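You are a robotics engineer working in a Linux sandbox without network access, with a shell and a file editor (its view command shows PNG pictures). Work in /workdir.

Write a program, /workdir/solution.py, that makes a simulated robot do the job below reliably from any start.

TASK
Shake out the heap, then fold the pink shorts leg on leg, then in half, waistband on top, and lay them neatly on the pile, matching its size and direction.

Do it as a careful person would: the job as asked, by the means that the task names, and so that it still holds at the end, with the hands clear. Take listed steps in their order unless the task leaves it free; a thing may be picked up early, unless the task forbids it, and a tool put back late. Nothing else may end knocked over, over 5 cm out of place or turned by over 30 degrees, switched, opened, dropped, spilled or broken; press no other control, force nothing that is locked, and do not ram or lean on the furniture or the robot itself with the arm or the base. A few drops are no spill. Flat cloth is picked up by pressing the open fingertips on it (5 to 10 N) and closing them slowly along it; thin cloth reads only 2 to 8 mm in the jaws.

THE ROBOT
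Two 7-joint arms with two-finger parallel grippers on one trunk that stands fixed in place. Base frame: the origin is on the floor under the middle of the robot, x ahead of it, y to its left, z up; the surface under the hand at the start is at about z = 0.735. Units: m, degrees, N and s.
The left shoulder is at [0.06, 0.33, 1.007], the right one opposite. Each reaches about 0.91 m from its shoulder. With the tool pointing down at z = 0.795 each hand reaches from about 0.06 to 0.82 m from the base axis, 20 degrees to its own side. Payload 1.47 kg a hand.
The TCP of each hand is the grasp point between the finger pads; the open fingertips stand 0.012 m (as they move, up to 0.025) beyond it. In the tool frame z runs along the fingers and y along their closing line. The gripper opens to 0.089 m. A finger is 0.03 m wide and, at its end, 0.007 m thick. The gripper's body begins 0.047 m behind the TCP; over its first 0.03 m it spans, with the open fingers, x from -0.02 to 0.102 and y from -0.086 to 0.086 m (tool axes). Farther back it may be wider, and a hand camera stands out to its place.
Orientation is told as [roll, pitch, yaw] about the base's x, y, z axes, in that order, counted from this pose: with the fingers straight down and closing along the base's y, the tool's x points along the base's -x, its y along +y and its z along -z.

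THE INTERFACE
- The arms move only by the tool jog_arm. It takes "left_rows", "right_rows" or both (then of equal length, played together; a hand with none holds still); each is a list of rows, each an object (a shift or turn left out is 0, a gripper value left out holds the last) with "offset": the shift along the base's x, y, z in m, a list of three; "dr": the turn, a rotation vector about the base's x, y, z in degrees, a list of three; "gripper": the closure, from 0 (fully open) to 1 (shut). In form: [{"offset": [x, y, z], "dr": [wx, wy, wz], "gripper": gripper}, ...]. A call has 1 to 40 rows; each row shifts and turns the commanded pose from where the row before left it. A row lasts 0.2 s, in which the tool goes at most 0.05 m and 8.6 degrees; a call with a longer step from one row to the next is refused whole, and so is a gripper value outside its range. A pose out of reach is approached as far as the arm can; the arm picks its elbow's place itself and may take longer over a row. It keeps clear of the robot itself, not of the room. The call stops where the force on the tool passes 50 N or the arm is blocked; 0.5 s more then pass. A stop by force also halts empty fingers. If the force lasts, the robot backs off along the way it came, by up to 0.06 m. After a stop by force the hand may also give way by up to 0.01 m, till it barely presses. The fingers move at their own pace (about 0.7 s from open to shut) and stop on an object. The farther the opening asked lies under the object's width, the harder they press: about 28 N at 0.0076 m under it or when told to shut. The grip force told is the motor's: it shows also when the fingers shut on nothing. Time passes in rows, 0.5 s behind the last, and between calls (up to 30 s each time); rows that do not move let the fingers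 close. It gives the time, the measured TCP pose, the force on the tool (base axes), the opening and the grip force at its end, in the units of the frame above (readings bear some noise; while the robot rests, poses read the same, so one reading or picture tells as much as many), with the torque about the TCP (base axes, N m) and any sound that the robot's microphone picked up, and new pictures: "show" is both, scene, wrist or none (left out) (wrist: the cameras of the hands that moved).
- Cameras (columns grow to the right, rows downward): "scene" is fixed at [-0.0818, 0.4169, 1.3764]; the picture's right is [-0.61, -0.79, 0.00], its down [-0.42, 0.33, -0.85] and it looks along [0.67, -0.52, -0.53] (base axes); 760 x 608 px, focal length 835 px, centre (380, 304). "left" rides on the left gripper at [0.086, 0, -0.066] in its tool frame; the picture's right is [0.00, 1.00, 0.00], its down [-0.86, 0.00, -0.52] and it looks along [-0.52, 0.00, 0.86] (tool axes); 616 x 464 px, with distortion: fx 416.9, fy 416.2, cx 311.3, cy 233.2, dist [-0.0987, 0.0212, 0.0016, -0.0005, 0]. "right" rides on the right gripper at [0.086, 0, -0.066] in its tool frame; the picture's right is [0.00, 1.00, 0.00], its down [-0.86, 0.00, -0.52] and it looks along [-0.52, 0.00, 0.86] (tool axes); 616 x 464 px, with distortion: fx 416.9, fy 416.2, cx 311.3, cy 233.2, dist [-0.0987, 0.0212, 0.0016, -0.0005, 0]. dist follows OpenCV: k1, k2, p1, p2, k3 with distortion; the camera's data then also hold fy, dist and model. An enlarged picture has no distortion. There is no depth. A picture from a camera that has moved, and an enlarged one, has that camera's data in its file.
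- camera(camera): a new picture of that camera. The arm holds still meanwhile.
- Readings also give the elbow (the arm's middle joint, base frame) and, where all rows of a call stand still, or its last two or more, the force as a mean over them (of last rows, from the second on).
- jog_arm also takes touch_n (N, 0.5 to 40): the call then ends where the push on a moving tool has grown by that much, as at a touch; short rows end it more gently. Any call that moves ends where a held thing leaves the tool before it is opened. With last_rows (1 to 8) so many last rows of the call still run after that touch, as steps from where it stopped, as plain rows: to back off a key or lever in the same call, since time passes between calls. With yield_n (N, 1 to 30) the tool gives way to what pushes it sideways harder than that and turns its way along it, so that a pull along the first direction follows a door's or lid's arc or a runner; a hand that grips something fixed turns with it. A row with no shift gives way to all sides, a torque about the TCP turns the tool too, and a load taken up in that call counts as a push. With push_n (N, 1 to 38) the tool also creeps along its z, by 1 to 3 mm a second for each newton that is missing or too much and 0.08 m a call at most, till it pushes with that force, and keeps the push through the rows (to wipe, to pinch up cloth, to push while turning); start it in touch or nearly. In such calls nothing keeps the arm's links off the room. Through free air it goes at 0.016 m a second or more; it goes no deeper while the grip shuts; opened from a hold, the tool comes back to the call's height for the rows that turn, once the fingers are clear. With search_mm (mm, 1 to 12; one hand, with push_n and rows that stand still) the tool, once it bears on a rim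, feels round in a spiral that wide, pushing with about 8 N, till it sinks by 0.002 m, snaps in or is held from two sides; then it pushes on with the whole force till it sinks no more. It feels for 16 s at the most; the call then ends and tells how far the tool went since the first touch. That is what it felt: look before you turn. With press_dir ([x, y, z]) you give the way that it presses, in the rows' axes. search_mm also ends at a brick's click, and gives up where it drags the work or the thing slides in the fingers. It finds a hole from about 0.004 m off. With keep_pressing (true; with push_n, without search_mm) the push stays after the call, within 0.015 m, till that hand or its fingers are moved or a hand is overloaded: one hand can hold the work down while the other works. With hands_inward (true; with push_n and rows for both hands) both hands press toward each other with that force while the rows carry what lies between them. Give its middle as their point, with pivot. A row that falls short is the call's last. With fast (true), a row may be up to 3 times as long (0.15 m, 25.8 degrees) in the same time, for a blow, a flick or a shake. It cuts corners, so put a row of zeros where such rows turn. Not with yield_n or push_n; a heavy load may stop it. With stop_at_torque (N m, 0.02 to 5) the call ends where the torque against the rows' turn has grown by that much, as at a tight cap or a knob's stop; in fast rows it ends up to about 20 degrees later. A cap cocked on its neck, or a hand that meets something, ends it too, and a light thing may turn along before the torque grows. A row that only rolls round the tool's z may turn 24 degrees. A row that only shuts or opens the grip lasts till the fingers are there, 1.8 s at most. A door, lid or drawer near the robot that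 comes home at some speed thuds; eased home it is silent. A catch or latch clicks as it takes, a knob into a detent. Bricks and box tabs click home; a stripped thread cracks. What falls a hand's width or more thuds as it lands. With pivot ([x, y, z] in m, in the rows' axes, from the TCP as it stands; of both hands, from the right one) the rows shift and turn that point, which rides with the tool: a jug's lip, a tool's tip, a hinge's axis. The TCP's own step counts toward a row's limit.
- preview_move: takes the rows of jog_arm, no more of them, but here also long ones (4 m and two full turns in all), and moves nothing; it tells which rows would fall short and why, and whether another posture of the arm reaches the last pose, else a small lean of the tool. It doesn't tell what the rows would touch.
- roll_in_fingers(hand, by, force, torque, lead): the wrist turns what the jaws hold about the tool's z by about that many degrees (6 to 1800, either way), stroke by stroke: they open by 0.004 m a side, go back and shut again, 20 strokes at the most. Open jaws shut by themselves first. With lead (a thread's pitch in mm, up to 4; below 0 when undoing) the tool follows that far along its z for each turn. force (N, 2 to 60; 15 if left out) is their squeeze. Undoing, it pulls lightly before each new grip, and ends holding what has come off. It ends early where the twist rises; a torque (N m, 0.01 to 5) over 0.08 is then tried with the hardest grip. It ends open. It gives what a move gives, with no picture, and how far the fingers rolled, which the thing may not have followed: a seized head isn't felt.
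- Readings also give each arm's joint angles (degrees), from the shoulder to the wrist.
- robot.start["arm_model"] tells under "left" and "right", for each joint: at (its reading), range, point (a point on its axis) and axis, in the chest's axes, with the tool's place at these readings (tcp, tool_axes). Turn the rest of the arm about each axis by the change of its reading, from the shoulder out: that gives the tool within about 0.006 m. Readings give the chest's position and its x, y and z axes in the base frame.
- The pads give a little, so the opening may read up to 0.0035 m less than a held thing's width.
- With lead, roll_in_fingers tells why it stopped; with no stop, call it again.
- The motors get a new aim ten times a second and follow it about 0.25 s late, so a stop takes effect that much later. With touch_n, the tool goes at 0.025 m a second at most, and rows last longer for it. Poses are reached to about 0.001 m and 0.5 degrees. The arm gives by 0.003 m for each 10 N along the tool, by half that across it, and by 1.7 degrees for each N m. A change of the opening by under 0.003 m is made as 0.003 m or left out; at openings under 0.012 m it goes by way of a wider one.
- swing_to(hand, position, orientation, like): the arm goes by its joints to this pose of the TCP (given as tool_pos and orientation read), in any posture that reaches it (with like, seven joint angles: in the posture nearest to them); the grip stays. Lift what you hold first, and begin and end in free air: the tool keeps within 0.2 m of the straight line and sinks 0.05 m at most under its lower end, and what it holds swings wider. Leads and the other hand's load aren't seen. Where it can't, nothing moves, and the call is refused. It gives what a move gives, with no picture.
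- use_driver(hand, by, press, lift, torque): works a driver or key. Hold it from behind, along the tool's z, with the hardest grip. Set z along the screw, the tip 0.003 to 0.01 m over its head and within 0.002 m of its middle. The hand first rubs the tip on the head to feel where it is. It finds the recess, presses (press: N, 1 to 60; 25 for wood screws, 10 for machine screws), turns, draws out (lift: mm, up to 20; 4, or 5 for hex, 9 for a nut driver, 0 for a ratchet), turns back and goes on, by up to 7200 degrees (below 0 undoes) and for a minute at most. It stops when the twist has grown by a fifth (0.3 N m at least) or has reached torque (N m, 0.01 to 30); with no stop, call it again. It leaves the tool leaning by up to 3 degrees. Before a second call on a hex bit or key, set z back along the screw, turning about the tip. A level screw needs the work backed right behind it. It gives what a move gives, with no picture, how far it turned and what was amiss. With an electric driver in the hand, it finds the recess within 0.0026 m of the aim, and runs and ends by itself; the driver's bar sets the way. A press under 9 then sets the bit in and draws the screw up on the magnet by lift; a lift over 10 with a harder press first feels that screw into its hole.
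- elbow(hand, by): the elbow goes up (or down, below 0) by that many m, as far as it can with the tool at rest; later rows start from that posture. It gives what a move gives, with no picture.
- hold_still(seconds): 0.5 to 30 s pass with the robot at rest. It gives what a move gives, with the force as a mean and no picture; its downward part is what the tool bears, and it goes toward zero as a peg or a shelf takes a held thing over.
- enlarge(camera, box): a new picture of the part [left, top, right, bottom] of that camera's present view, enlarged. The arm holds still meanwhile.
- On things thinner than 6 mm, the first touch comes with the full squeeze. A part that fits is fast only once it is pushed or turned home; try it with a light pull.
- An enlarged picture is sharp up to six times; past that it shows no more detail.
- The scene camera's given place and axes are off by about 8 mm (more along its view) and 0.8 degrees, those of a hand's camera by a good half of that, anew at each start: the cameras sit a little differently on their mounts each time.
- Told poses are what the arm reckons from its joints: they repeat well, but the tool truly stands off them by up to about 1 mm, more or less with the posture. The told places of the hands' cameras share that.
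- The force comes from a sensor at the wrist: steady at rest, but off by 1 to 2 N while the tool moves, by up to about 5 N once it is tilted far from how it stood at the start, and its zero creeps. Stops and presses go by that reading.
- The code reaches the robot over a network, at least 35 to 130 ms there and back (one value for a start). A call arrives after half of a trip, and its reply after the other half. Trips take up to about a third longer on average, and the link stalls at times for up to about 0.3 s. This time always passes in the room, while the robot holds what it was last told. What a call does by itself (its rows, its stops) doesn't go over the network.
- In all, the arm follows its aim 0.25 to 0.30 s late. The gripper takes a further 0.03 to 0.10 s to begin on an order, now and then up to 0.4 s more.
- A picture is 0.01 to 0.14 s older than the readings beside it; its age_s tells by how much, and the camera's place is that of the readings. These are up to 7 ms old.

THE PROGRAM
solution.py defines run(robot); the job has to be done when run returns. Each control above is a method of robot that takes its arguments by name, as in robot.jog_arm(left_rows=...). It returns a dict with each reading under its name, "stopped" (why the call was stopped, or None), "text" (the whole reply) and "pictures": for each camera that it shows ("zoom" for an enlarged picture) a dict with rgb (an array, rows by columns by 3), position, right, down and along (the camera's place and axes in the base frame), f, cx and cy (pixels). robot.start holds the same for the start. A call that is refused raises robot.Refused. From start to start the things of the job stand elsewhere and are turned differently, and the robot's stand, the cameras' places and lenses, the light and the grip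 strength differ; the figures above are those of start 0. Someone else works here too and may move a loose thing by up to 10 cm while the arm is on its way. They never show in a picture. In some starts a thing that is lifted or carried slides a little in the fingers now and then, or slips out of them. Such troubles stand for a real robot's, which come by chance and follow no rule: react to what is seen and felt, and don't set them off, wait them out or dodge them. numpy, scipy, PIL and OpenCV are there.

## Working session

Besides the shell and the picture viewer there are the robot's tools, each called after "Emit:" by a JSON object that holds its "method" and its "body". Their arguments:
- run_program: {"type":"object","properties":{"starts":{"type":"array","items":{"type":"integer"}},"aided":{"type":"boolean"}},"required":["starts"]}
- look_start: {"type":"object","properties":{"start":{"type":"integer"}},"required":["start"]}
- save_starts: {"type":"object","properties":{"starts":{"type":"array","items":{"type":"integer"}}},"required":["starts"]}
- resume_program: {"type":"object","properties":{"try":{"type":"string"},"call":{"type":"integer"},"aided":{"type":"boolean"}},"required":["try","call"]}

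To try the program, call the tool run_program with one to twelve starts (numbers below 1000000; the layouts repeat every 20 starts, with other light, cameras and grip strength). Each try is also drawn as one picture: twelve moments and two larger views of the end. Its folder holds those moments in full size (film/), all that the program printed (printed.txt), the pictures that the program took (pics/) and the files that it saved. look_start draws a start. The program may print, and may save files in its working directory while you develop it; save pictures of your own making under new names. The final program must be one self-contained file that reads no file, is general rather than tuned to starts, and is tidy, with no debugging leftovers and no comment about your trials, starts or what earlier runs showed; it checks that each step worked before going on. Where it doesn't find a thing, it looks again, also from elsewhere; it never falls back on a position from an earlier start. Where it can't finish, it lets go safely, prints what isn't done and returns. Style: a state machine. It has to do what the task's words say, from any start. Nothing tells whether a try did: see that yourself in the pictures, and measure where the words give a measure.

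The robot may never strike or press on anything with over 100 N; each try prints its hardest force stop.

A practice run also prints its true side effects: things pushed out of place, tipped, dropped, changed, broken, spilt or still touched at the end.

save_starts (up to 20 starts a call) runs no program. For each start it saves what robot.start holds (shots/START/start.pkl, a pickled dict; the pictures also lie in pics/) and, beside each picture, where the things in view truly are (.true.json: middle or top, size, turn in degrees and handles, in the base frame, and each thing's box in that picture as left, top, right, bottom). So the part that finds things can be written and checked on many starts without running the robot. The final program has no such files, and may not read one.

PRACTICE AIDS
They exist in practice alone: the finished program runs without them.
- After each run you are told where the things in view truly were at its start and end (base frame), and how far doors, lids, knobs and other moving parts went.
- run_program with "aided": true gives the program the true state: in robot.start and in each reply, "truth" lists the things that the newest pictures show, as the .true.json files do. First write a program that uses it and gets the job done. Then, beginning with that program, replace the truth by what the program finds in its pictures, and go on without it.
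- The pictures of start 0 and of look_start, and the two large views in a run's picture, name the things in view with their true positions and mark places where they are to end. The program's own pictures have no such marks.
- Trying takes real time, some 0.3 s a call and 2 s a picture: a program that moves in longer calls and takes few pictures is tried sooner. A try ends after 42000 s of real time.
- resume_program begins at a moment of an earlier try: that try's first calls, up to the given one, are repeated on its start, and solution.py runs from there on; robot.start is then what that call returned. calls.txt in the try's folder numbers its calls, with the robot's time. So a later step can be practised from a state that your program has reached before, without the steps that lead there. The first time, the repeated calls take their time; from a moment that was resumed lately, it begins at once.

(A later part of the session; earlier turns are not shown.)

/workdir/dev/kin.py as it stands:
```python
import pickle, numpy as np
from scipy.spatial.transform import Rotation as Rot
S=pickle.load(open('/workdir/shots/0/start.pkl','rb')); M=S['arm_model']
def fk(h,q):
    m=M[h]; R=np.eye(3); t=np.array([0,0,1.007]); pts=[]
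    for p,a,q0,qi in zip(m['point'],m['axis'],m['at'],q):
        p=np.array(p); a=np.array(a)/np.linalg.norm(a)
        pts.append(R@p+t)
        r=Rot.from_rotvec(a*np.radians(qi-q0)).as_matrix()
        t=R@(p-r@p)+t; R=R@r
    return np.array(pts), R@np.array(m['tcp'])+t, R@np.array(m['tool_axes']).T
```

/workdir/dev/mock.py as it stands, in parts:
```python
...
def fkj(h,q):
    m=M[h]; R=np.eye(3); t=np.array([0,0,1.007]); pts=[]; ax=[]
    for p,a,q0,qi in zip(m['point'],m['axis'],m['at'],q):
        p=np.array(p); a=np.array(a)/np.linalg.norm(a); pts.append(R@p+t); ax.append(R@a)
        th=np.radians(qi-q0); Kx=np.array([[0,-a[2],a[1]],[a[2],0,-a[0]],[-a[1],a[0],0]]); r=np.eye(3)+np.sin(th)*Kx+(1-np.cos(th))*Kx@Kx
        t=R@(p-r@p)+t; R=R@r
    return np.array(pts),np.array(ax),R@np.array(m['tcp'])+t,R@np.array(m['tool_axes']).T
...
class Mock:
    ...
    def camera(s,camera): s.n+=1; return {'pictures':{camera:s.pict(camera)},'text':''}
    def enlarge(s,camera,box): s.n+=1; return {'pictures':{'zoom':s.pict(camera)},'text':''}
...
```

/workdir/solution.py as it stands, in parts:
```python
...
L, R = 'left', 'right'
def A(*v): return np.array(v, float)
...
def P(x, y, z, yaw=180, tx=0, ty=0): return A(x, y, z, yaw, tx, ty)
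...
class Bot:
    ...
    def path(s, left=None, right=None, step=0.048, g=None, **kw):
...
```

```bash
cd /workdir; cat > dev/arms.py <<'EOF'
import cv2
import numpy as np
from scipy.spatial.transform import Rotation

LEFT, RIGHT = "left", "right"
BOTH = (LEFT, RIGHT)
TABLE = 0.735
SHOULDER = {LEFT: np.array([0.06, 0.33, 1.007]), RIGHT: np.array([0.06, -0.33, 1.007])}
REST_YAW = {LEFT: 180.0, RIGHT: -180.0}
FULL_OPENING = 0.089
TOOL_DOWN = np.diag([-1.0, 1.0, -1.0])
CAMERA_PLACE = np.array([0.086, 0.0, -0.066])
CAMERA_AXES = np.array([[0, -0.8563, -0.5165], [1, 0, 0], [0, -0.5165, 0.8563]])
WRIST_SPAN = (0.21, 0.625)


def vec(*values):
    return np.array(values, float)


def unit(v):
    return np.asarray(v, float) / (np.linalg.norm(v) + 1e-12)


def dist(a, b):
    return float(np.linalg.norm(np.subtract(a, b)))


def left_of(v):
    return vec(-v[1], v[0])


def heading(v):
    return float(np.degrees(np.arctan2(v[1], v[0])))


def wrap(angle, period=360.0):
    return (angle + period / 2) % period - period / 2


# A pose is [x, y, z, yaw, tilt toward +x, tilt toward +y], in metres and degrees.

def tilt_rotation(tilt):
    return Rotation.from_rotvec([tilt[1], -tilt[0], 0], degrees=True)


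def axes_of(pose):
    turn = tilt_rotation(pose[4:]) * Rotation.from_euler("z", pose[3], degrees=True)
    return turn.as_matrix() @ TOOL_DOWN


def pose_of(place, axes, near_yaw):
    tilt = np.degrees(np.arccos(np.clip(-axes[2, 2], -1, 1))) * unit(axes[:2, 2])
    level = tilt_rotation(tilt).as_matrix().T @ axes @ TOOL_DOWN
    return vec(*place, near_yaw + wrap(heading(level[:, 0]) - near_yaw), *tilt)


def shifted(pose, x=0.0, y=0.0, z=0.0):
    return pose + vec(x, y, z, 0, 0, 0)


def wrist_span(hand, pose):
    """Distance from the shoulder to the wrist joint that a pose calls for."""
    along = tilt_rotation(pose[4:]).apply([0, 0, -1.0])
    arm = pose[:3] - 0.247 * along - SHOULDER[hand]
    return float(np.hypot(arm @ along, dist(arm, (arm @ along) * along) - 0.076))


def reach(hand, x, y, z, yaw=None, tilt=(0.0, 0.0), lean=None):
    """The pose at a place, leaning as little as will keep the wrist within its span."""
    lean = unit(vec(x, y) - SHOULDER[hand][:2]) if lean is None else lean
    yaw = REST_YAW[hand] if yaw is None else yaw
    best, least = None, np.inf
    for angle in sorted(range(-75, 76, 2), key=abs):
        pose = vec(x, y, z, yaw, *(tilt + lean * (angle - np.sign(angle))))
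        span = wrist_span(hand, pose)
        excess = max(span - WRIST_SPAN[1], WRIST_SPAN[0] - span)
        if excess <= 0:
            return pose
        if excess < least:
            best, least = pose, excess
    return best


def camera_pose(hand, place, along=(0, 0, -1.0)):
    """The pose that puts a hand's camera at a place, with +x up in its picture."""
    along = unit(along)
    down = unit(vec(-1, 0, 0) + along * along[0])
    axes = np.column_stack([np.cross(down, along), down, along]) @ CAMERA_AXES.T
    return pose_of(place - axes @ CAMERA_PLACE, axes, REST_YAW[hand])


def finger_length(opening):
    """How far the fingertips stand beyond the TCP."""
    swing = (opening - 0.018) / 0.11
    return 0.055 * np.sqrt(1 - swing ** 2) - 0.030


def tips_at(pose, opening, height):
    """The pose raised or lowered so that its lowest fingertip corner is at a height."""
    up = axes_of(pose)[2]
    drop = 0.015 * abs(up[0]) + (opening / 2 + 0.007) * abs(up[1]) - finger_length(opening) * up[2]
    return vec(pose[0], pose[1], height + drop, *pose[3:])


def closure(opening):
    return float(1 - opening / FULL_OPENING)


class Setback(Exception):
    """A step didn't work, and the state of the cloth has to be found anew."""


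class Arms:
    """Pose bookkeeping and the moves that everything else is made of."""

    def __init__(self, robot):
        self.robot = robot
        self.readings = dict(robot.start)
        self.yaw = {LEFT: self.readings["left_joint angles"][6] + 160,
                    RIGHT: -self.readings["right_joint angles"][6] - 160}

    def pose(self, hand):
        turn = Rotation.from_euler("xyz", self.readings[hand + "_orientation"], degrees=True)
        return pose_of(self.readings[hand + "_tool_pos"], turn.as_matrix() @ TOOL_DOWN, self.yaw[hand])

    def opening(self, hand):
        return self.readings[hand + "_grip_width"]

    def holds(self, hand):
        return 0.0008 < self.opening(hand) < 0.025

    def jog(self, rows, **options):
        reply = self.robot.jog_arm(**{hand + "_rows": rows[hand] for hand in rows}, **options)
        self.readings.update(reply)
        for hand in rows:
            self.yaw[hand] = self.pose(hand)[3]
        stop = reply.get("stopped") or ""
        if stop and "as much as was asked" not in stop:
            raise Setback(stop)
        if "out of reach" in reply["text"]:
            raise Setback("a pose was out of reach")
        return reply

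    def play(self, tracks, opening=None, **options):
        """Go through lists of poses, one pose a row."""
        rows = {hand: [] for hand in tracks}
        for hand, track in tracks.items():
            for here, there in zip([self.pose(hand)] + list(track), track):
                turn = Rotation.from_matrix(axes_of(there) @ axes_of(here).T).as_rotvec(degrees=True)
                row = {"offset": (there - here)[:3].round(5).tolist(), "dr": turn.round(3).tolist()}
                if opening is not None:
                    row["gripper"] = closure(opening)
                if dist(there[:3], here[:3]) > 0.0499 or np.linalg.norm(turn) > 8.55:
                    options["fast"] = True
                rows[hand].append(row)
        count = len(next(iter(rows.values())))
        for first in range(0, count, 40):
            reply = self.jog({hand: rows[hand][first:first + 40] for hand in rows}, **options)
            for hand, track in tracks.items():
                self.yaw[hand] = track[min(first + 40, count) - 1][3]
            if reply.get("stopped"):
                break
        return reply

    def move(self, ways, step=0.048, **options):
        """Go through waypoints in step with each other; step is the length of a row on each leg."""
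        ways = {hand: [self.pose(hand)] + list(way) for hand, way in ways.items()}
        tracks = {hand: [] for hand in ways}
        legs = len(next(iter(ways.values()))) - 1
        for leg, length in enumerate(np.broadcast_to(step, legs)):
            turn = 8.2 if length < 0.05 else min(22.0, 220 * length)
            changes = {hand: way[leg + 1] - way[leg] for hand, way in ways.items()}
            count = int(np.ceil(max(max(np.linalg.norm(c[:3]) / length, np.linalg.norm(c[3:]) / turn, 0.1)
                                    for c in changes.values())))
            for hand, change in changes.items():
                tracks[hand] += [ways[hand][leg] + change * (k + 1) / count for k in range(count)]
        return self.play(tracks, **options)

    def set_opening(self, hands, opening):
        return self.jog({hand: [{"gripper": closure(opening)}] for hand in hands})

    def picture(self, hand, box=None):
        if box is None:
            return self.robot.camera(camera=hand)["pictures"][hand]
        return self.robot.enlarge(camera=hand, box=[int(v) for v in box])["pictures"]["zoom"]


def camera_matrix(picture):
    return np.array([[picture["f"], 0, picture["cx"]], [0, picture.get("fy", picture["f"]), picture["cy"]], [0, 0, 1]])


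def camera_axes(picture):
    return np.column_stack([picture["right"], picture["down"], picture["along"]])


def to_table(picture, pixels, height):
    """Where the rays through some pixels meet a level plane."""
    lens = np.array(picture.get("dist", [0] * 5), float)
    flat = cv2.undistortPoints(np.array(pixels, float).reshape(-1, 1, 2), camera_matrix(picture), lens)[:, 0]
    rays = np.c_[flat, np.ones(len(flat))] @ camera_axes(picture).T
    eye = np.array(picture["position"])
    return eye[:2] + rays[:, :2] * ((height - eye[2]) / rays[:, 2:])


def to_pixels(picture, points, height):
    """Where points of a level plane show in a picture."""
    points = np.reshape(points, (-1, 2))
    seen = (np.c_[points, np.full(len(points), height)] - picture["position"]) @ camera_axes(picture)
    x, y = np.clip(seen[:, :2] / np.maximum(seen[:, 2:], 1e-3), -1.5, 1.5).T
    k1, k2, p1, p2, _ = picture.get("dist", [0] * 5)
    r = x * x + y * y
    bend = 1 + k1 * r + k2 * r * r
    bent = np.c_[x * bend + 2 * p1 * x * y + p2 * (r + 2 * x * x), y * bend + 2 * p2 * x * y + p1 * (r + 2 * y * y)]
    matrix = camera_matrix(picture)
    return bent * matrix.diagonal()[:2] + matrix[:2, 2]


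def is_pink(rgb):
    red, green, blue = cv2.split(cv2.GaussianBlur(rgb, (0, 0), 0.8).astype(np.float32) + 4)
    tint = np.log(blue / green) + 0.6 * np.log(red / green)
    return ((tint > 0.15) & (red > 0.97 * blue) & (red > 1.1 * green) & (red > 40)).astype(np.uint8)


def largest_patch(mask):
    count, labels, stats, _ = cv2.connectedComponentsWithStats(cv2.morphologyEx(mask, cv2.MORPH_OPEN, np.ones((3, 3))))
    if count < 2:
        return np.zeros_like(mask)
    return (labels == 1 + np.argmax(stats[1:, cv2.CC_STAT_AREA])).astype(np.uint8)
EOF
cat > dev/spy.py <<'EOF'


import json, os, sys, time


class Spy:
    """Development wrapper: logs calls, saves pictures with truth."""
    def __init__(s, robot):
        s.r = robot; s.start = robot.start; s.Refused = robot.Refused; s.n = 0; s.t0 = time.time(); s.truth = None; s.piles = None
        s.f = open('log.txt', 'a', buffering=1); os.makedirs('my', exist_ok=True); s.D = dict(robot.start)
        s.number = int(os.getcwd().split('start')[-1].split('_')[0]); s.note(robot.start)
    def log(s, *a): print(*a, file=s.f)
    def note(s, res):
        for th in res.get('truth') or []:
            if 'pink' in th.get('name', ''):
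                s.truth = th; s.log('    truth', th['own_corners'], th['neck'], th['lies_open'], th['top_z'], {k: v for k, v in th.items() if k not in ('name', 'centre', 'corners', 'top_z', 'own_corners', 'lies_open', 'neck', 'box')})
        p = [th for th in res.get('truth') or [] if 'folded' in th.get('name', '')]
        if p:
            p = max(p, key=lambda t: t['centre'][2])
            if p['centre'][2] > 0.75:
                if s.piles is None or s.piles['centre'] != p['centre']: s.log('    pile', p['centre'], p['yaw'])
                s.piles = p
    def __getattr__(s, name):
        def call(**kw):
            f = sys._getframe(1); names = []
            while f and len(names) < 2:
                n = f.f_code.co_name
                if n not in ('jog', 'play', 'move', 'picture', 'run', '<listcomp>', '<dictcomp>', '<genexpr>', '<lambda>'): names.append(n)
                if n == 'run': break
                f = f.f_back
            tag = '.'.join(names[::-1])
            res = getattr(s.r, name)(**kw); s.n += 1
            if name == 'preview_move': s.log('#%d preview %s' % (s.n, tag), str({k: v for k, v in res.items()})[:400].replace('\n', '|')); return res
            s.D.update(res); D = s.D
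            s.log('#%d %s %s t=%.1f real=%.0f' % (s.n, tag, '' if name == 'jog_arm' else name, D['t'], time.time() - s.t0), 'STOP ' + str(res['stopped'])[:150] if res.get('stopped') else '')
            if name not in ('camera', 'enlarge'):
                for h in BOTH:
                    q = pose_of(D[h + '_tool_pos'], Rotation.from_euler('xyz', D[h + '_orientation'], degrees=True).as_matrix() @ TOOL_DOWN, REST_YAW[h])
                    s.log('   ', h[0], D[h + '_tool_pos'], q[3:].round().astype(int).tolist(), 'w', D[h + '_grip_width'], 'F', D[h + '_wrist_force'], 'q', [int(v) for v in D[h + '_joint angles']], 'e', np.round(D[h + '_elbow'], 2).tolist())
                for line in res['text'].split('\n'):
                    if ': [' not in line and not line.startswith(('t:', 'left_', 'right_', 'stop', 'truth', 'pictures')): s.log('    !', line[:250])
            s.note(res)
            for cam, p in (res.get('pictures') or {}).items():
                file = 'my/%03d_%s_%s' % (s.n, tag, cam)
                cv2.imwrite(file + '.png', p['rgb'][:, :, ::-1])
                d = {k: np.array(v).tolist() for k, v in p.items() if k != 'rgb'}; d['truth'] = s.truth; d['pile'] = s.piles
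                d['hands'] = {h: D[h + '_tool_pos'] + D[h + '_orientation'] + [D[h + '_grip_width']] for h in BOTH}
                json.dump(d, open(file + '.json', 'w'))
            return res
        return call


def run(robot):
    import traceback
    spy = Spy(robot)
    globals()['print'] = lambda *a: spy.log('>>', *a)
    try:
        Job(spy).run()
    except Exception:
        spy.log(traceback.format_exc())
EOF
cat > dev/e6.py <<'EOF'


PARK = {LEFT: vec(0.42, 0.45, 1.05, 180, 0, 0), RIGHT: vec(0.42, -0.14, 1.05, -180, 0, 0)}
CLOTH = TABLE + 0.005


class Job:
    def __init__(self, robot):
        self.arms = Arms(robot); self.spy = robot; self.k = robot.number
        self.kind = 'long'; self.lays = 0

    def corners(self): return np.array(self.spy.truth['own_corners'])

    def run(self):
        state = self.begin; fails = 0
        while state and self.arms.readings['t'] < 270:
            print(state.__name__)
            try:
                state = state()
            except Setback as e:
                print('SETBACK', e); fails += 1
                if fails > 4 or state.__name__ in ('fold_legs', 'fold_half'): self.let_go(); self.survey(); return
                self.let_go(); state = self.inspect if state.__name__ in ('take_waist', 'take_apex') else self.pick

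    def let_go(self):
        a = self.arms; a.set_opening(BOTH, 0.06)
        for h in BOTH:
            p = a.pose(h); a.move({h: [reach(h, p[0] - 0.02, p[1], max(p[2], 0.88), p[3]), PARK[h]]}, [0.04, 0.1])

    def survey(self, hand=LEFT, tiles=0.0007):
        a = self.arms
        pose = camera_pose(LEFT, [0.355, 0.33, 1.485]) if hand == LEFT else camera_pose(RIGHT, [0.36, 0.06, 1.25], [0, 0.15, -1])
        p = a.move({hand: [pose]}, 0.12, opening=FULL_OPENING, show='wrist')['pictures'][hand]
        m = largest_patch(is_pink(p['rgb']))
        if not m.any(): raise Setback('no cloth')
        v, u = np.nonzero(m)
        if tiles:
            bw = 616 * tiles * p['f'] / (p['position'][2] - TABLE); bh = bw * 0.75
            def spans(a, b, size, lim):
                a, b = max(a - 12, 0), min(b + 12, lim); k = int(np.ceil((b - a - 16) / (size - 16)))
                return np.clip(np.linspace(a, b - size, k) if k > 1 else [(a + b - size) / 2], 0, lim - size)
            for x in spans(u.min(), u.max(), bw, 616):
                for y in spans(v.min(), v.max(), bh, 464):
                    if m[int(y):int(y + bh), int(x):int(x + bw)].any(): a.picture(hand, [x, y, x + bw, y + bh])
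        self.X = to_table(p, np.c_[u, v], CLOTH)
        return self.X

    def tip(self, way):
        X = self.X; e = X[np.argmax(X @ way)]
        return e, unit(X[np.linalg.norm(X - e, axis=1) < 0.06].mean(0) - e)

    def pinch(self, jobs, opening=0.05, gap=0.008, anchor=True):
        """jobs: hand -> (edge point, inward, preferred yaw)"""
        a = self.arms; ways = {}; rows = {}
        for h, (edge, inward, near) in jobs.items():
            c = edge + inward * (opening / 2 - gap); yaw = near + wrap(heading(inward) - 90 - near, 180)
            p = reach(h, *(c + inward * 0.01), TABLE + 0.03, yaw, lean=left_of(inward)); p[:2] = c
            p[:2] -= axes_of(p)[:2, 2] * 0.025
            low = tips_at(p, opening, TABLE + 0.014)
            ways[h] = [reach(h, *low[:2], 0.87, yaw, low[4:]), low]
            rows[h] = [{'gripper': float(v), 'offset': [*(inward * (opening / 2 - 0.003) / 6 * anchor), 0]} for v in np.linspace(closure(opening), 1, 7)[1:]] + [{'gripper': 1.0}]
        a.move(ways, [0.1, 0.04], opening=opening)
        a.jog(rows, push_n=7, press_dir=[0, 0, -1], show='wrist')
        if not all(a.holds(h) for h in jobs): raise Setback('empty pinch')

    def release(self, outward, floor=TABLE + 0.005, length=0.06, opening=0.04):
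        a = self.arms; ways = {}
        a.set_opening(outward, opening)
        for h, d in outward.items():
            p = a.pose(h); start = tips_at(p, opening, floor)
            end = tips_at(reach(h, *(p[:2] + d * length), p[2], p[3], p[4:]), opening, floor)
            ways[h] = [start, end, reach(h, *end[:2], 0.87, end[3], end[4:])]
        a.move(ways, [0.02, 0.025, 0.045], show='wrist')

    def begin(self):
        a = self.arms
        a.move({LEFT: [vec(0.42, 0.33, 1.05, 90, 0, 0), PARK[LEFT]], RIGHT: [vec(0.42, -0.15, 1.05, -90, 0, 0), camera_pose(RIGHT, [0.46, -0.25, 1.25])]}, 0.1, show='wrist')
        t = self.spy.piles; ang = np.radians(t['yaw'] + 90); self.pile = np.array(t['centre'][:2]); self.along = vec(np.cos(ang), np.sin(ang))
        self.edge = max((self.pile + left_of(self.along) * 0.1585 + self.along * s * 0.139)[1] for s in (1, -1))
        a.move({RIGHT: [PARK[RIGHT]]}, 0.1)
        self.round = 0
        return self.pick

    def hang_and_trail(self):
        a = self.arms; p = a.pose(LEFT); y = max(self.edge + 0.06, 0.03); yaw = 180
        a.move({LEFT: [shifted(p, z=0.06), reach(LEFT, 0.4, 0.25, 1.15, yaw), reach(LEFT, 0.37, y + 0.1, 1.48, yaw)]}, [0.04, 0.1, 0.1])
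        if not a.holds(LEFT): raise Setback('dropped')
        top = reach(LEFT, 0.37, y, 1.485, yaw)
        a.play({LEFT: [shifted(top, z=z) for z in (-0.02, -0.13, -0.01, -0.13, -0.01, -0.13, 0, 0)]})
        a.move({LEFT: [reach(LEFT, 0.37, y + s, 1.485 - s * 0.96, yaw) for s in (0.15, 0.35, 0.7)] + [reach(LEFT, 0.37, y + 0.77, 0.785, yaw)]}, [0.06, 0.075, 0.075, 0.045])
        if not a.holds(LEFT): raise Setback('dropped')

    def pick(self):
        self.survey(tiles=0); e, d = self.tip(unit([1, 0.4]))
        self.pinch({LEFT: (e, d, 180)}, 0.07, 0.0, False)
        self.hang_and_trail(); self.release({LEFT: vec(0, 1)}, TABLE + 0.025, 0.03, 0.06)
        return self.pick_tip

    def pick_tip(self):
        self.survey(tiles=0); e, d = self.tip(vec(0, -1))
        self.pinch({LEFT: (e, d, 180)}, 0.06)
        self.hang_and_trail()
        return self.take_other

    def take_other(self):
        self.survey(RIGHT); e, d = self.tip(vec(0, -1))
        self.pinch({RIGHT: (e, d, -180)}, 0.06)
        self.kind = 'long'
        return self.spread

    def spread(self):
        a = self.arms; l, r = a.pose(LEFT), a.pose(RIGHT); self.lays += 1
        width = dist(l[:2], r[:2]) - 0.015; turn = wrap(90 - heading(l[:2] - r[:2]))
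        yaw = {LEFT: np.clip(l[3] + turn, 50, 300), RIGHT: np.clip(r[3] + turn, -300, -50)}
        def both(x, middle, z, tilt=0.0):
            return {h: reach(h, x, middle + s * width / 2, z, yaw[h], (tilt, 0)) for h, s in ((LEFT, 1), (RIGHT, -1))}
        def carry(way, step, **kw): return a.move({h: [w[h] for w in way] for h in BOTH}, step, **kw)
        def middle(): return max(0.29, self.edge + 0.31) if self.kind == 'waist' else max(0.05, self.edge + (0.07 if width > 0.55 else 0.13)) + width / 2
        carry([{h: reach(h, *p[:2], p[2] + 0.06, p[3], p[4:]) for h, p in ((LEFT, l), (RIGHT, r))}, both(0.42, middle(), 1.03), both(0.34, middle(), 1.29)], [0.04, 0.09, 0.09])
        if not all(a.holds(h) for h in BOTH): raise Setback('dropped')
        a.move({LEFT: [shifted(a.pose(LEFT), y=min(0.74 - width, 0.12 if self.kind == 'waist' else 0.2))]}, 0.005, touch_n=2.5)
        width = a.pose(LEFT)[1] - a.pose(RIGHT)[1] - 0.003; y = middle(); print('width', self.kind, round(width, 3))
        top = both(0.32, y, 1.29); low = both(0.39, y, 1.24)
        carry([top, low, top, low, top, low, top], [0.06] + [0.12] * 6, show='scene')
        if not all(a.holds(h) for h in BOTH): raise Setback('dropped')
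        end = 0.67; z0 = 1.25 if width < 0.55 else 1.22
        last = {h: tips_at(p, 0.004, TABLE + 0.01) for h, p in both(end, y, 0.775, 15).items()}
        carry([both(0.18, y, z0), both(0.30, y, z0 - 0.10), both(0.48, y, z0 - 0.27, 8), both(end - 0.03, y, 0.815, 15), last], [0.06, 0.045, 0.048, 0.048, 0.03])
        if not all(a.holds(h) for h in BOTH): raise Setback('dropped')
        if self.kind == 'waist':
            self.release({h: vec(1, 0) for h in BOTH}, length=0.055)
            a.move({RIGHT: [PARK[RIGHT]]}, 0.1)
        else:
            self.release({LEFT: unit([0.3, 1])}, length=0.05)
        return self.inspect

    def exposed(self, i):
        c = self.corners()[i, :2]; X = self.X; cell = 0.755 / 417
        share = np.sum(np.linalg.norm(X - c, axis=1) < 0.045) * cell ** 2 / (np.pi * 0.045 ** 2)
        return share < 0.72

    def inspect(self):
        a = self.arms; self.survey(); c = self.corners(); t = self.spy.truth
        band = dist(c[2, :2], c[3, :2]); print('open', t['lies_open'], 'band', round(band, 3), self.exposed(2), self.exposed(3))
        if not a.holds(RIGHT) and t['lies_open'] > 0.85 and band > 0.31 and dist(c[0, :2], c[1, :2]) > 0.48 and c[:2, 0].max() < 0.3 and c[2:, 0].min() > 0.62:
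            return self.fold_legs
        if band > 0.2 and self.exposed(2) and self.exposed(3) and min(dist(p[:2], SHOULDER[RIGHT][:2]) for p in c[2:]) < 0.82:
            if a.holds(RIGHT):
                self.release({RIGHT: unit([0.6, -1])}, length=0.04); a.move({RIGHT: [PARK[RIGHT]]}, 0.1); self.survey()
            return self.take_waist
        return self.take_apex if a.holds(RIGHT) else self.pick

    def take_apex(self):
        e, d = self.tip(vec(-1, 0.15)); r = self.arms.pose(RIGHT)
        self.pinch({LEFT: (e, d, 180 - wrap(90 - heading(e - r[:2])) / 2)}, 0.06)
        self.kind = 'long'
        return self.spread

    def take_waist(self):
        c = self.corners()[:, :2]; X = self.X; neck = np.array(self.spy.truth['neck'][:2])
        r = 2 + int(dist(c[3], SHOULDER[RIGHT][:2]) < dist(c[2], SHOULDER[RIGHT][:2])); turn = wrap(90 - heading(c[5 - r] - c[r])); jobs = {}
        for h, i in ((LEFT, 5 - r), (RIGHT, r)):
            e = unit(neck - c[i]); n = left_of(e); near = X[np.linalg.norm(X - c[i], axis=1) < 0.06]
            n = n * np.sign(n @ (near.mean(0) - c[i]))
            p = c[i] + e * 0.018; line = near[abs((near - p) @ e) < 0.012]
            if len(line): p = p + n * max(((line - p) @ n).min(), -0.02)
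            if h == RIGHT and dist(p, SHOULDER[h][:2]) > 0.7: n = unit(n + 0.5 * e); p = p - e * 0.008
            jobs[h] = (p, n, REST_YAW[h] - turn / 2 + (-20 if h == LEFT else 20))
        self.pinch(jobs)
        self.kind = 'waist'
        return self.spread

    def flat_corners(self):
        c = self.corners()[:, :2]
        if not hasattr(self, 'order'): self.order = [0, 1, 2, 3] if c[0, 1] < c[1, 1] else [1, 0, 3, 2]
        return c[self.order]

    def arc(self, ends, height, rows=10):
        a = self.arms; tracks = {}
        for h, e in ends.items():
            p = a.pose(h); tracks[h] = []
            for t in np.linspace(0, np.pi, rows + 1)[1:-1]:
                q = shifted(p + (e - p) * (1 - np.cos(t)) / 2, z=height * np.sin(t)); tracks[h].append(reach(h, *q[:4], q[4:]))
            tracks[h] += [shifted(e, z=0.012), e]
        a.play(tracks, show='wrist')

    def put(self, hand, xy, floor):
        p = self.arms.pose(hand)
        return tips_at(reach(hand, *xy, 0.77, p[3], lean=vec(1, 0)), 0.004, floor)

    def fold_legs(self):
        a = self.arms; hr, hl, wl, wr = self.flat_corners(); Y = vec(0, 1); k = self.k
        if k % 3 == 1:
            spots = {LEFT: hl + vec(0.03, -0.025), RIGHT: hr + vec(0.03, 0.025)}
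            a.move({h: [reach(h, *s, 0.86), tips_at(reach(h, *s, 0.77), 0, TABLE + 0.01)] for h, s in spots.items()}, [0.12, 0.04], opening=0)
            a.jog({h: [{}] * 6 + [{'offset': [0, s * 0.007, 0]}] * 4 for h, s in ((LEFT, 1), (RIGHT, -1))}, push_n=4, show='wrist')
            a.move({h: [shifted(a.pose(h), z=0.09), PARK[h]] for h in BOTH}, [0.045, 0.12]); self.survey(tiles=0.001)
        if k % 3 == 2:
            self.pinch({LEFT: (hl + vec(0.022, 0.004), -Y, 180), RIGHT: (hr + vec(0.022, -0.004), Y, -180)}, 0.045)
            a.move({h: [shifted(a.pose(h), y=s * 0.008, z=0.01), shifted(a.pose(h), y=s * 0.025, z=0.004)] for h, s in ((LEFT, 1), (RIGHT, -1))}, 0.012)
            self.release({LEFT: Y, RIGHT: -Y}); a.move({RIGHT: [PARK[RIGHT]]}, 0.12); self.survey(tiles=0.001)
        hr, hl, wl, wr = self.flat_corners(); mid = (hr + hl) / 2
        self.pinch({LEFT: (hl + vec(0.02, 0.004), -Y, 180)}, 0.045)
        self.arc({LEFT: self.put(LEFT, mid + vec(0.03, 0.002), TABLE + 0.006)}, 0.11)
        self.release({LEFT: -Y}, length=0.055); self.survey(tiles=0.001)
        _, hl, wl, _ = self.flat_corners()
        waist = (wl + vec(-0.02, 0.01), -Y, 180); to_waist = wr + vec(-0.02, 0.023)
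        if k % 2:
            self.pinch({LEFT: waist, RIGHT: (hl + vec(0.02, -0.004), Y, -180)}, 0.045)
            self.arc({LEFT: self.put(LEFT, to_waist, TABLE + 0.009), RIGHT: self.put(RIGHT, hr + vec(0.02, 0.03), TABLE + 0.009)}, 0.12, 12)
            self.release({h: -Y for h in BOTH}, TABLE + 0.008)
        else:
            self.pinch({LEFT: waist}, 0.045)
            self.arc({LEFT: self.put(LEFT, to_waist, TABLE + 0.009)}, 0.12, 12)
            self.release({LEFT: -Y}, TABLE + 0.008); self.survey(tiles=0.001)
            _, hl, wl, _ = self.flat_corners()
            self.pinch({RIGHT: (hl + vec(0.02, -0.004), Y, -180)}, 0.045)
            self.arc({RIGHT: self.put(RIGHT, hr + vec(0.02, 0.03), TABLE + 0.009)}, 0.09)
            self.release({RIGHT: -Y}, TABLE + 0.008)
        a.move({RIGHT: [PARK[RIGHT]]}, 0.12); self.survey()
        return self.fold_half

    def fold_half(self):
        a = self.arms; X = self.X; hr, hl, wl, wr = self.flat_corners(); w = [0.06, 0.075][self.k // 2 % 2]
        x = (wr[0] + wl[0]) / 2 - 0.272; S = X[abs(X[:, 0] - x - 0.03) < 0.01]
        y0, y1 = S[:, 1].max(), S[:, 1].min(); off = {LEFT: 0.045, RIGHT: y0 - y1 - 0.02}
        self.pinch({h: (vec(x + w / 2, y0 - off[h]), vec(-1, 0), yaw) for h, yaw in ((LEFT, 270), (RIGHT, -90))}, w, 0, False)
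        u = self.along; v = left_of(u); ang = heading(u)
        def both(p, z, u, tilt): return {h: reach(h, *(p - left_of(u) * off[h]), z, yaw + heading(u), u * tilt) for h, yaw in ((LEFT, 270), (RIGHT, -90))}
        def carry(way, step, **kw): return a.move({h: [q[h] for q in way] for h in BOTH}, step, **kw)
        origin = self.pile + v * 0.148 - u * (0.136 - w / 2); ex = vec(1, 0); top = 0.767
        carry([both(vec(x, y0), 0.9, ex, 0), both(vec(x, y0), 1.08, ex, 10)], 0.04, show='both')
        far = origin + u * 0.28
        carry([both((vec(x, y0) + far) / 2, 1.09, u, 25), both(far, 1.07, u, 42)], 0.04, show='both')
        last = {h: tips_at(p, 0.008, top + 0.016) for h, p in both(origin, 0.81, u, 0).items()}
        carry([both(origin + u * 0.2, 1.005, u, 35), both(origin + u * 0.03, 0.84, u, 5), last], [0.03, 0.035, 0.015], show='both')
        a.jog({h: [{'gripper': closure(0.04)}] for h in BOTH}, show='both')
        carry([{h: shifted(a.pose(h), *(-u * 0.04), 0.0) for h in BOTH}, {h: reach(h, *(a.pose(h)[:2] - u * 0.04), 0.92, a.pose(h)[3]) for h in BOTH}], [0.02, 0.04], show='both')
        a.move({LEFT: [PARK[LEFT], PARK[LEFT]], RIGHT: [vec(0.42, -0.3, 1.05, -120, 0, 0), camera_pose(RIGHT, [0.46, -0.25, 1.25])]}, 0.1, opening=FULL_OPENING, show='both')
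        a.picture(RIGHT, [110, 50, 510, 350])
EOF
cat > dev/mock2.py <<'EOF'
"""Offline stand-in for e6-style programs: kinematics + clearances."""
import sys, os, numpy as np, cv2, json, pickle
sys.path.insert(0,'/workdir/dev')
import mock
from mock import Mock, fkj
def segd(a,b,c,d):
    t=np.linspace(0,1,8)[:,None]; P=a+(b-a)*t; Q=c+(d-c)*t
    return np.linalg.norm(P[:,None]-Q[None],axis=2).min()
class M2(Mock):
    poly=np.array([[.69,.47],[.69,.11],[.41,.02],[.22,0],[.22,.24],[.41,.29],[.22,.34],[.22,.58],[.41,.56]])
    def jog_arm(s,**kw):
        r=super().jog_arm(**kw); L={}
        for h in ('left','right'):
            pts,ax,t,R=fkj(h,s.q[h]); L[h]=[pts[1],pts[3],pts[5],t-0.247*R[:,2],t-0.05*R[:,2]]
        d=min(segd(L['left'][i],L['left'][i+1],L['right'][j],L['right'][j+1]) for i in range(4) for j in range(4))
        if d<0.2 or max(s.q['left'][3],s.q['right'][3])>165: print(s.n,sys._getframe(4).f_code.co_name,'arms',round(d,3),'q4',round(s.q['left'][3]),round(s.q['right'][3]),s.p['left'].round(2),s.p['right'].round(2))
        return r
    def pict(s,c):
        p=super().pict(c)
        if c!='scene':
            im=np.full((464,616,3),(190,170,140),np.uint8); cv2.fillPoly(im,[s.g['to_pixels'](p,s.poly,0.74).astype(np.int32)],(190,130,160)); p['rgb']=im
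        return p
def setup(st):
    os.makedirs(f'/tmp/mock_start{st}',exist_ok=True); os.chdir(f'/tmp/mock_start{st}'); os.system('rm -rf log.txt my')
    g={}; exec(compile(open('/workdir/solution.py').read(),'solution.py','exec'),g); m=M2(int(st)%20); m.g=g
    return g,m
EOF
cat dev/arms.py dev/e6.py dev/spy.py > solution.py
cat > /tmp/t.py <<'EOF'
import sys; sys.path.insert(0,'/workdir/dev')
from mock2 import *
for st in sys.argv[1:]:
    g,m=setup(st); spy=g['Spy'](m); j=g['Job'](spy); A=np.array
    def S(f,poly=None,c=None,neck=None):
        if poly is not None: m.poly=A(poly)
        if c is not None: spy.truth['own_corners']=[list(p)+[.74] for p in c]; spy.truth['neck']=list((A(c[2])+A(c[3]))/2)
        print('--',f,m.n,round(m.d['t'],1)); getattr(j,f)()
    S('begin'); S('pick',[[.4,0],[.65,0],[.62,.2],[.4,.2]]); S('pick_tip',[[.37,.1],[.5,.4],[.37,.75],[.3,.4]]); S('take_other'); S('spread')
    S('survey',[[.67,.05],[.67,.7],[.25,.33]]); S('take_apex'); S('spread')
    S('survey',[[.67,.1],[.67,.6],[.22,.6],[.33,.05]],[[.67,.6],[.22,.6],[.33,.05],[.67,.1]]); j.let_go(); S('take_waist'); S('spread')
    S('survey',M2.poly,[[.22,0],[.22,.58],[.69,.47],[.69,.11]]); S('take_waist'); S('spread'); S('survey')
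    fc=j.flat_corners; cnt=[0]
    def fake():
        c=fc().copy()
        if j.arms.readings['t']>t0+(8 if int(st)%3==0 else 19): c[1]=[.23,.26]
        return c
    t0=j.arms.readings['t']; j.flat_corners=fake
    S('fold_legs'); S('survey',[[.69,.29],[.69,.11],[.41,.02],[.22,0],[.22,.24],[.41,.29]]); S('fold_half'); print(m.d['t'])
EOF
python3 /tmp/t.py 3 2 2>&1 | cut -c1-260
```

```text
-- begin 0 0.0
-- pick 2 3.4
-- pick_tip 10 19.8
-- take_other 16 34.2
-- spread 20 38.9
22 {'left reach': (21, np.float64(0.019), array([0.34, 0.79, 1.29]), array([-61.,  26.,   4.,  28.,  -1., 116., -58.]))}
width long 0.737
-- survey 26 55.1
-- take_apex 31 57.0
-- spread 33 61.2
35 {'left reach': (39, np.float64(0.009), array([0.34, 0.71, 1.29]), array([-55.,  26.,   4.,  23.,  -2., 130., -12.]))}
36 {'left reach': (0, np.float64(0.011), array([0.34, 0.71, 1.29]), array([-55.,  24.,   2.,  28.,  -1., 127., -12.]))}
width long 0.658
-- survey 40 81.9
48 {'right elbow': (6, array([ 0.13, -0.45,  1.27]))}
-- take_waist 48 88.3
49 {'right elbow': (0, array([ 0.13, -0.43,  1.28]))}
-- spread 50 92.3
width waist 0.41
-- survey 57 111.0
-- take_waist 62 112.7
-- spread 64 117.1
width waist 0.424
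-- survey 71 135.6
-- fold_legs 76 137.3
78 fold_legs arms 0.523 q4 167 117 [0.24 0.55 0.77] [ 0.42 -0.14  1.05]
87 move arms 0.151 q4 87 82 [0.67 0.47 0.77] [0.25 0.27 0.77]
88 fold_legs arms 0.137 q4 88 76 [0.67 0.45 0.77] [0.25 0.29 0.77]
-- survey 97 161.2
-- fold_half 100 161.9
101 move arms 0.196 q4 149 114 [0.42 0.25 0.77] [0.42 0.05 0.77]
102 fold_half arms 0.196 q4 149 114 [0.42 0.25 0.77] [0.42 0.05 0.77]
103 move arms 0.192 q4 127 96 [0.42 0.25 1.08] [0.42 0.05 1.08]
105 move arms 0.192 q4 90 158 [ 0.4  -0.18  0.81] [ 0.38 -0.37  0.81]
106 S arms 0.192 q4 90 158 [ 0.4  -0.18  0.81] [ 0.38 -0.37  0.81]
107 move arms 0.187 q4 91 156 [ 0.36 -0.17  0.92] [ 0.34 -0.37  0.92]
180.1
-- begin 0 0.0
-- pick 2 3.4
-- pick_tip 10 19.8
-- take_other 16 34.2
-- spread 20 38.9
22 {'left reach': (21, np.float64(0.019), array([0.34, 0.79, 1.29]), array([-61.,  26.,   4.,  28.,  -1., 116., -58.]))}
width long 0.737
-- survey 26 55.1
-- take_apex 31 57.0
-- spread 33 61.2
35 {'left reach': (39, np.float64(0.009), array([0.34, 0.71, 1.29]), array([-55.,  26.,   4.,  23.,  -2., 130., -12.]))}
36 {'left reach': (0, np.float64(0.011), array([0.34, 0.71, 1.29]), array([-55.,  24.,   2.,  28.,  -1., 127., -12.]))}
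width long 0.658
-- survey 40 81.9
48 {'right elbow': (6, array([ 0.12, -0.45,  1.27]))}
-- take_waist 48 88.3
49 {'right elbow': (0, array([ 0.13, -0.42,  1.28]))}
-- spread 50 92.3
width waist 0.41
-- survey 57 111.0
-- take_waist 62 112.7
-- spread 64 117.1
width waist 0.424
-- survey 71 135.6
-- fold_legs 76 137.3
78 fold_legs arms 0.344 q4 166 138 [0.24 0.55 0.77] [0.24 0.03 0.77]
89 fold_legs arms 0.525 q4 167 117 [0.24 0.55 0.77] [ 0.42 -0.14  1.05]
108 move arms 0.179 q4 86 83 [0.32 0.33 1.38] [0.25 0.27 0.77]
109 fold_legs arms 0.17 q4 86 76 [0.32 0.33 1.38] [0.25 0.29 0.77]
-- survey 118 182.1
-- fold_half 121 182.8
122 move arms 0.194 q4 149 114 [0.42 0.25 0.77] [0.42 0.05 0.77]
123 fold_half arms 0.194 q4 149 114 [0.42 0.25 0.77] [0.42 0.05 0.77]
124 move arms 0.192 q4 127 96 [0.42 0.25 1.08] [0.42 0.05 1.08]
126 move arms 0.195 q4 91 160 [ 0.42 -0.15  0.81] [ 0.37 -0.34  0.81]
127 S arms 0.195 q4 91 160 [ 0.42 -0.15  0.81] [ 0.37 -0.34  0.81]
128 move arms 0.196 q4 94 157 [ 0.38 -0.14  0.92] [ 0.34 -0.33  0.92]
200.79999999999998
```

```bash
cd /workdir; python3 - <<'EOF'
s=open('dev/arms.py').read()
s=s.replace("""        for first in range(0, count, 40):
            reply = self.jog({hand: rows[hand][first:first + 40] for hand in rows}, **options)
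""","""        for first in range(0, count, 40):
            part = {hand: rows[hand][first:first + 40] for hand in rows}
            if "short by" in self.robot.preview_move(**{hand + "_rows": part[hand] for hand in part})["text"]:
                raise Setback("a pose would be out of reach")
            reply = self.jog(part, **options)
""")
open('dev/arms.py','w').write(s)
s=open('dev/e6.py').read()
s=s.replace("""        carry([{h: reach(h, *p[:2], p[2] + 0.06, p[3], p[4:]) for h, p in ((LEFT, l), (RIGHT, r))}, both(0.42, middle(), 1.03), both(0.34, middle(), 1.29)], [0.04, 0.09, 0.09])
""","""        high = both(0.34, middle(), 1.27); more = min(0.74 - width, 0.15 if self.kind == 'waist' else 0.2)
        high[LEFT][4:] = reach(LEFT, *shifted(high[LEFT], y=more)[:3])[4:]
        carry([{h: reach(h, *p[:2], p[2] + 0.06, p[3], p[4:]) for h, p in ((LEFT, l), (RIGHT, r))}, both(0.42, middle(), 1.03), high], [0.04, 0.09, 0.09])
""").replace("y=min(0.74 - width, 0.12 if self.kind == 'waist' else 0.2))]","y=more)]")
s=s.replace("yaw, lean=left_of(inward)); p[:2] = c","yaw, (-14 * (h == RIGHT and c[0] < 0.3 and c[1] > 0.18 and abs(inward[1]) > 0.9), 0), lean=left_of(inward)); p[:2] = c")
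open('dev/e6.py','w').write(s)
s=open('dev/mock2.py').read()
s=s.replace("    def pict(s,c):","    def preview_move(s,**kw): return {'text':'ok'}\n    def pict(s,c):")
open('dev/mock2.py','w').write(s)
EOF
cat dev/arms.py dev/e6.py dev/spy.py > solution.py; python3 /tmp/t.py 3 4 2>&1 | cut -c1-200 | grep -v '^--'
```

```text
width long 0.737
width long 0.636
47 {'right elbow': (6, array([ 0.12, -0.45,  1.27]))}
48 {'right elbow': (0, array([ 0.13, -0.43,  1.28]))}
width waist 0.44
width waist 0.453
77 fold_legs arms 0.539 q4 166 117 [0.24 0.55 0.77] [ 0.42 -0.14  1.05]
78 arc arms 0.451 q4 165 117 [0.25 0.29 0.77] [ 0.42 -0.14  1.05]
79 release arms 0.451 q4 165 117 [0.25 0.29 0.77] [ 0.42 -0.14  1.05]
84 move arms 0.17 q4 88 74 [0.67 0.47 0.77] [0.26 0.27 0.78]
85 fold_legs arms 0.158 q4 89 67 [0.67 0.45 0.77] [0.26 0.29 0.78]
98 move arms 0.196 q4 150 114 [0.42 0.25 0.77] [0.42 0.05 0.77]
99 fold_half arms 0.196 q4 150 114 [0.42 0.25 0.77] [0.42 0.05 0.77]
100 move arms 0.196 q4 129 97 [0.42 0.25 1.08] [0.42 0.05 1.08]
102 move arms 0.193 q4 90 158 [ 0.4  -0.18  0.81] [ 0.38 -0.37  0.81]
103 S arms 0.193 q4 90 158 [ 0.4  -0.18  0.81] [ 0.38 -0.37  0.81]
104 move arms 0.189 q4 91 156 [ 0.36 -0.17  0.92] [ 0.34 -0.37  0.92]
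181.0
width long 0.737
width long 0.636
47 {'right elbow': (6, array([ 0.12, -0.45,  1.27]))}
48 {'right elbow': (0, array([ 0.13, -0.42,  1.28]))}
48 move arms 0.103 q4 84 121 [0.65 0.11 0.77] [0.35 0.07 0.77]
49 take_waist arms 0.1 q4 88 118 [0.65 0.14 0.77] [0.34 0.09 0.77]
width waist 0.44
width waist 0.453
112 move arms 0.196 q4 143 114 [0.42 0.25 0.77] [0.42 0.05 0.77]
113 fold_half arms 0.196 q4 143 114 [0.42 0.25 0.77] [0.42 0.05 0.77]
114 move arms 0.196 q4 121 97 [0.42 0.25 1.08] [0.42 0.05 1.08]
115 move arms 0.194 q4 65 134 [ 0.61 -0.18  1.07] [ 0.59 -0.37  1.07]
116 {'left reach': (13, np.float64(0.051), array([ 0.33, -0.15,  0.81]), array([  14.,  118.,  126.,  104., -120.,  128.,  175.]))}
116 move arms 0.19 q4 104 166 [ 0.33 -0.15  0.81] [ 0.31 -0.35  0.81]
117 {'left reach': (0, np.float64(0.051), array([ 0.33, -0.15,  0.81]), array([  14.,  118.,  126.,  104., -120.,  128.,  175.]))}
117 S arms 0.19 q4 104 166 [ 0.33 -0.15  0.81] [ 0.31 -0.35  0.81]
118 {'left reach': (5, np.float64(0.061), array([ 0.29, -0.15,  0.92]), array([  43.,  118.,  160.,  106., -139.,  154.,  175.]))}
118 move arms 0.197 q4 106 166 [ 0.29 -0.15  0.92] [ 0.27 -0.34  0.92]
119 {'left reach': (0, np.float64(0.034), array([ 0.31, -0.06,  0.94]), array([  22.,  118.,  150.,  115., -111.,  153.,  175.]))}
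197.99999999999997
```

```bash
cd /workdir; sed -i 's/z, yaw + heading(u), u \* tilt)/z, min(yaw + heading(u), 272), u * tilt)/' dev/e6.py; cat dev/arms.py dev/e6.py dev/spy.py > solution.py; python3 /tmp/t.py 4 2>&1 | tail -2 | cut -c1-200
```

```text
119 {'left reach': (0, np.float64(0.034), array([ 0.31, -0.06,  0.94]), array([  22.,  118.,  150.,  115., -111.,  153.,  175.]))}
197.99999999999997
```

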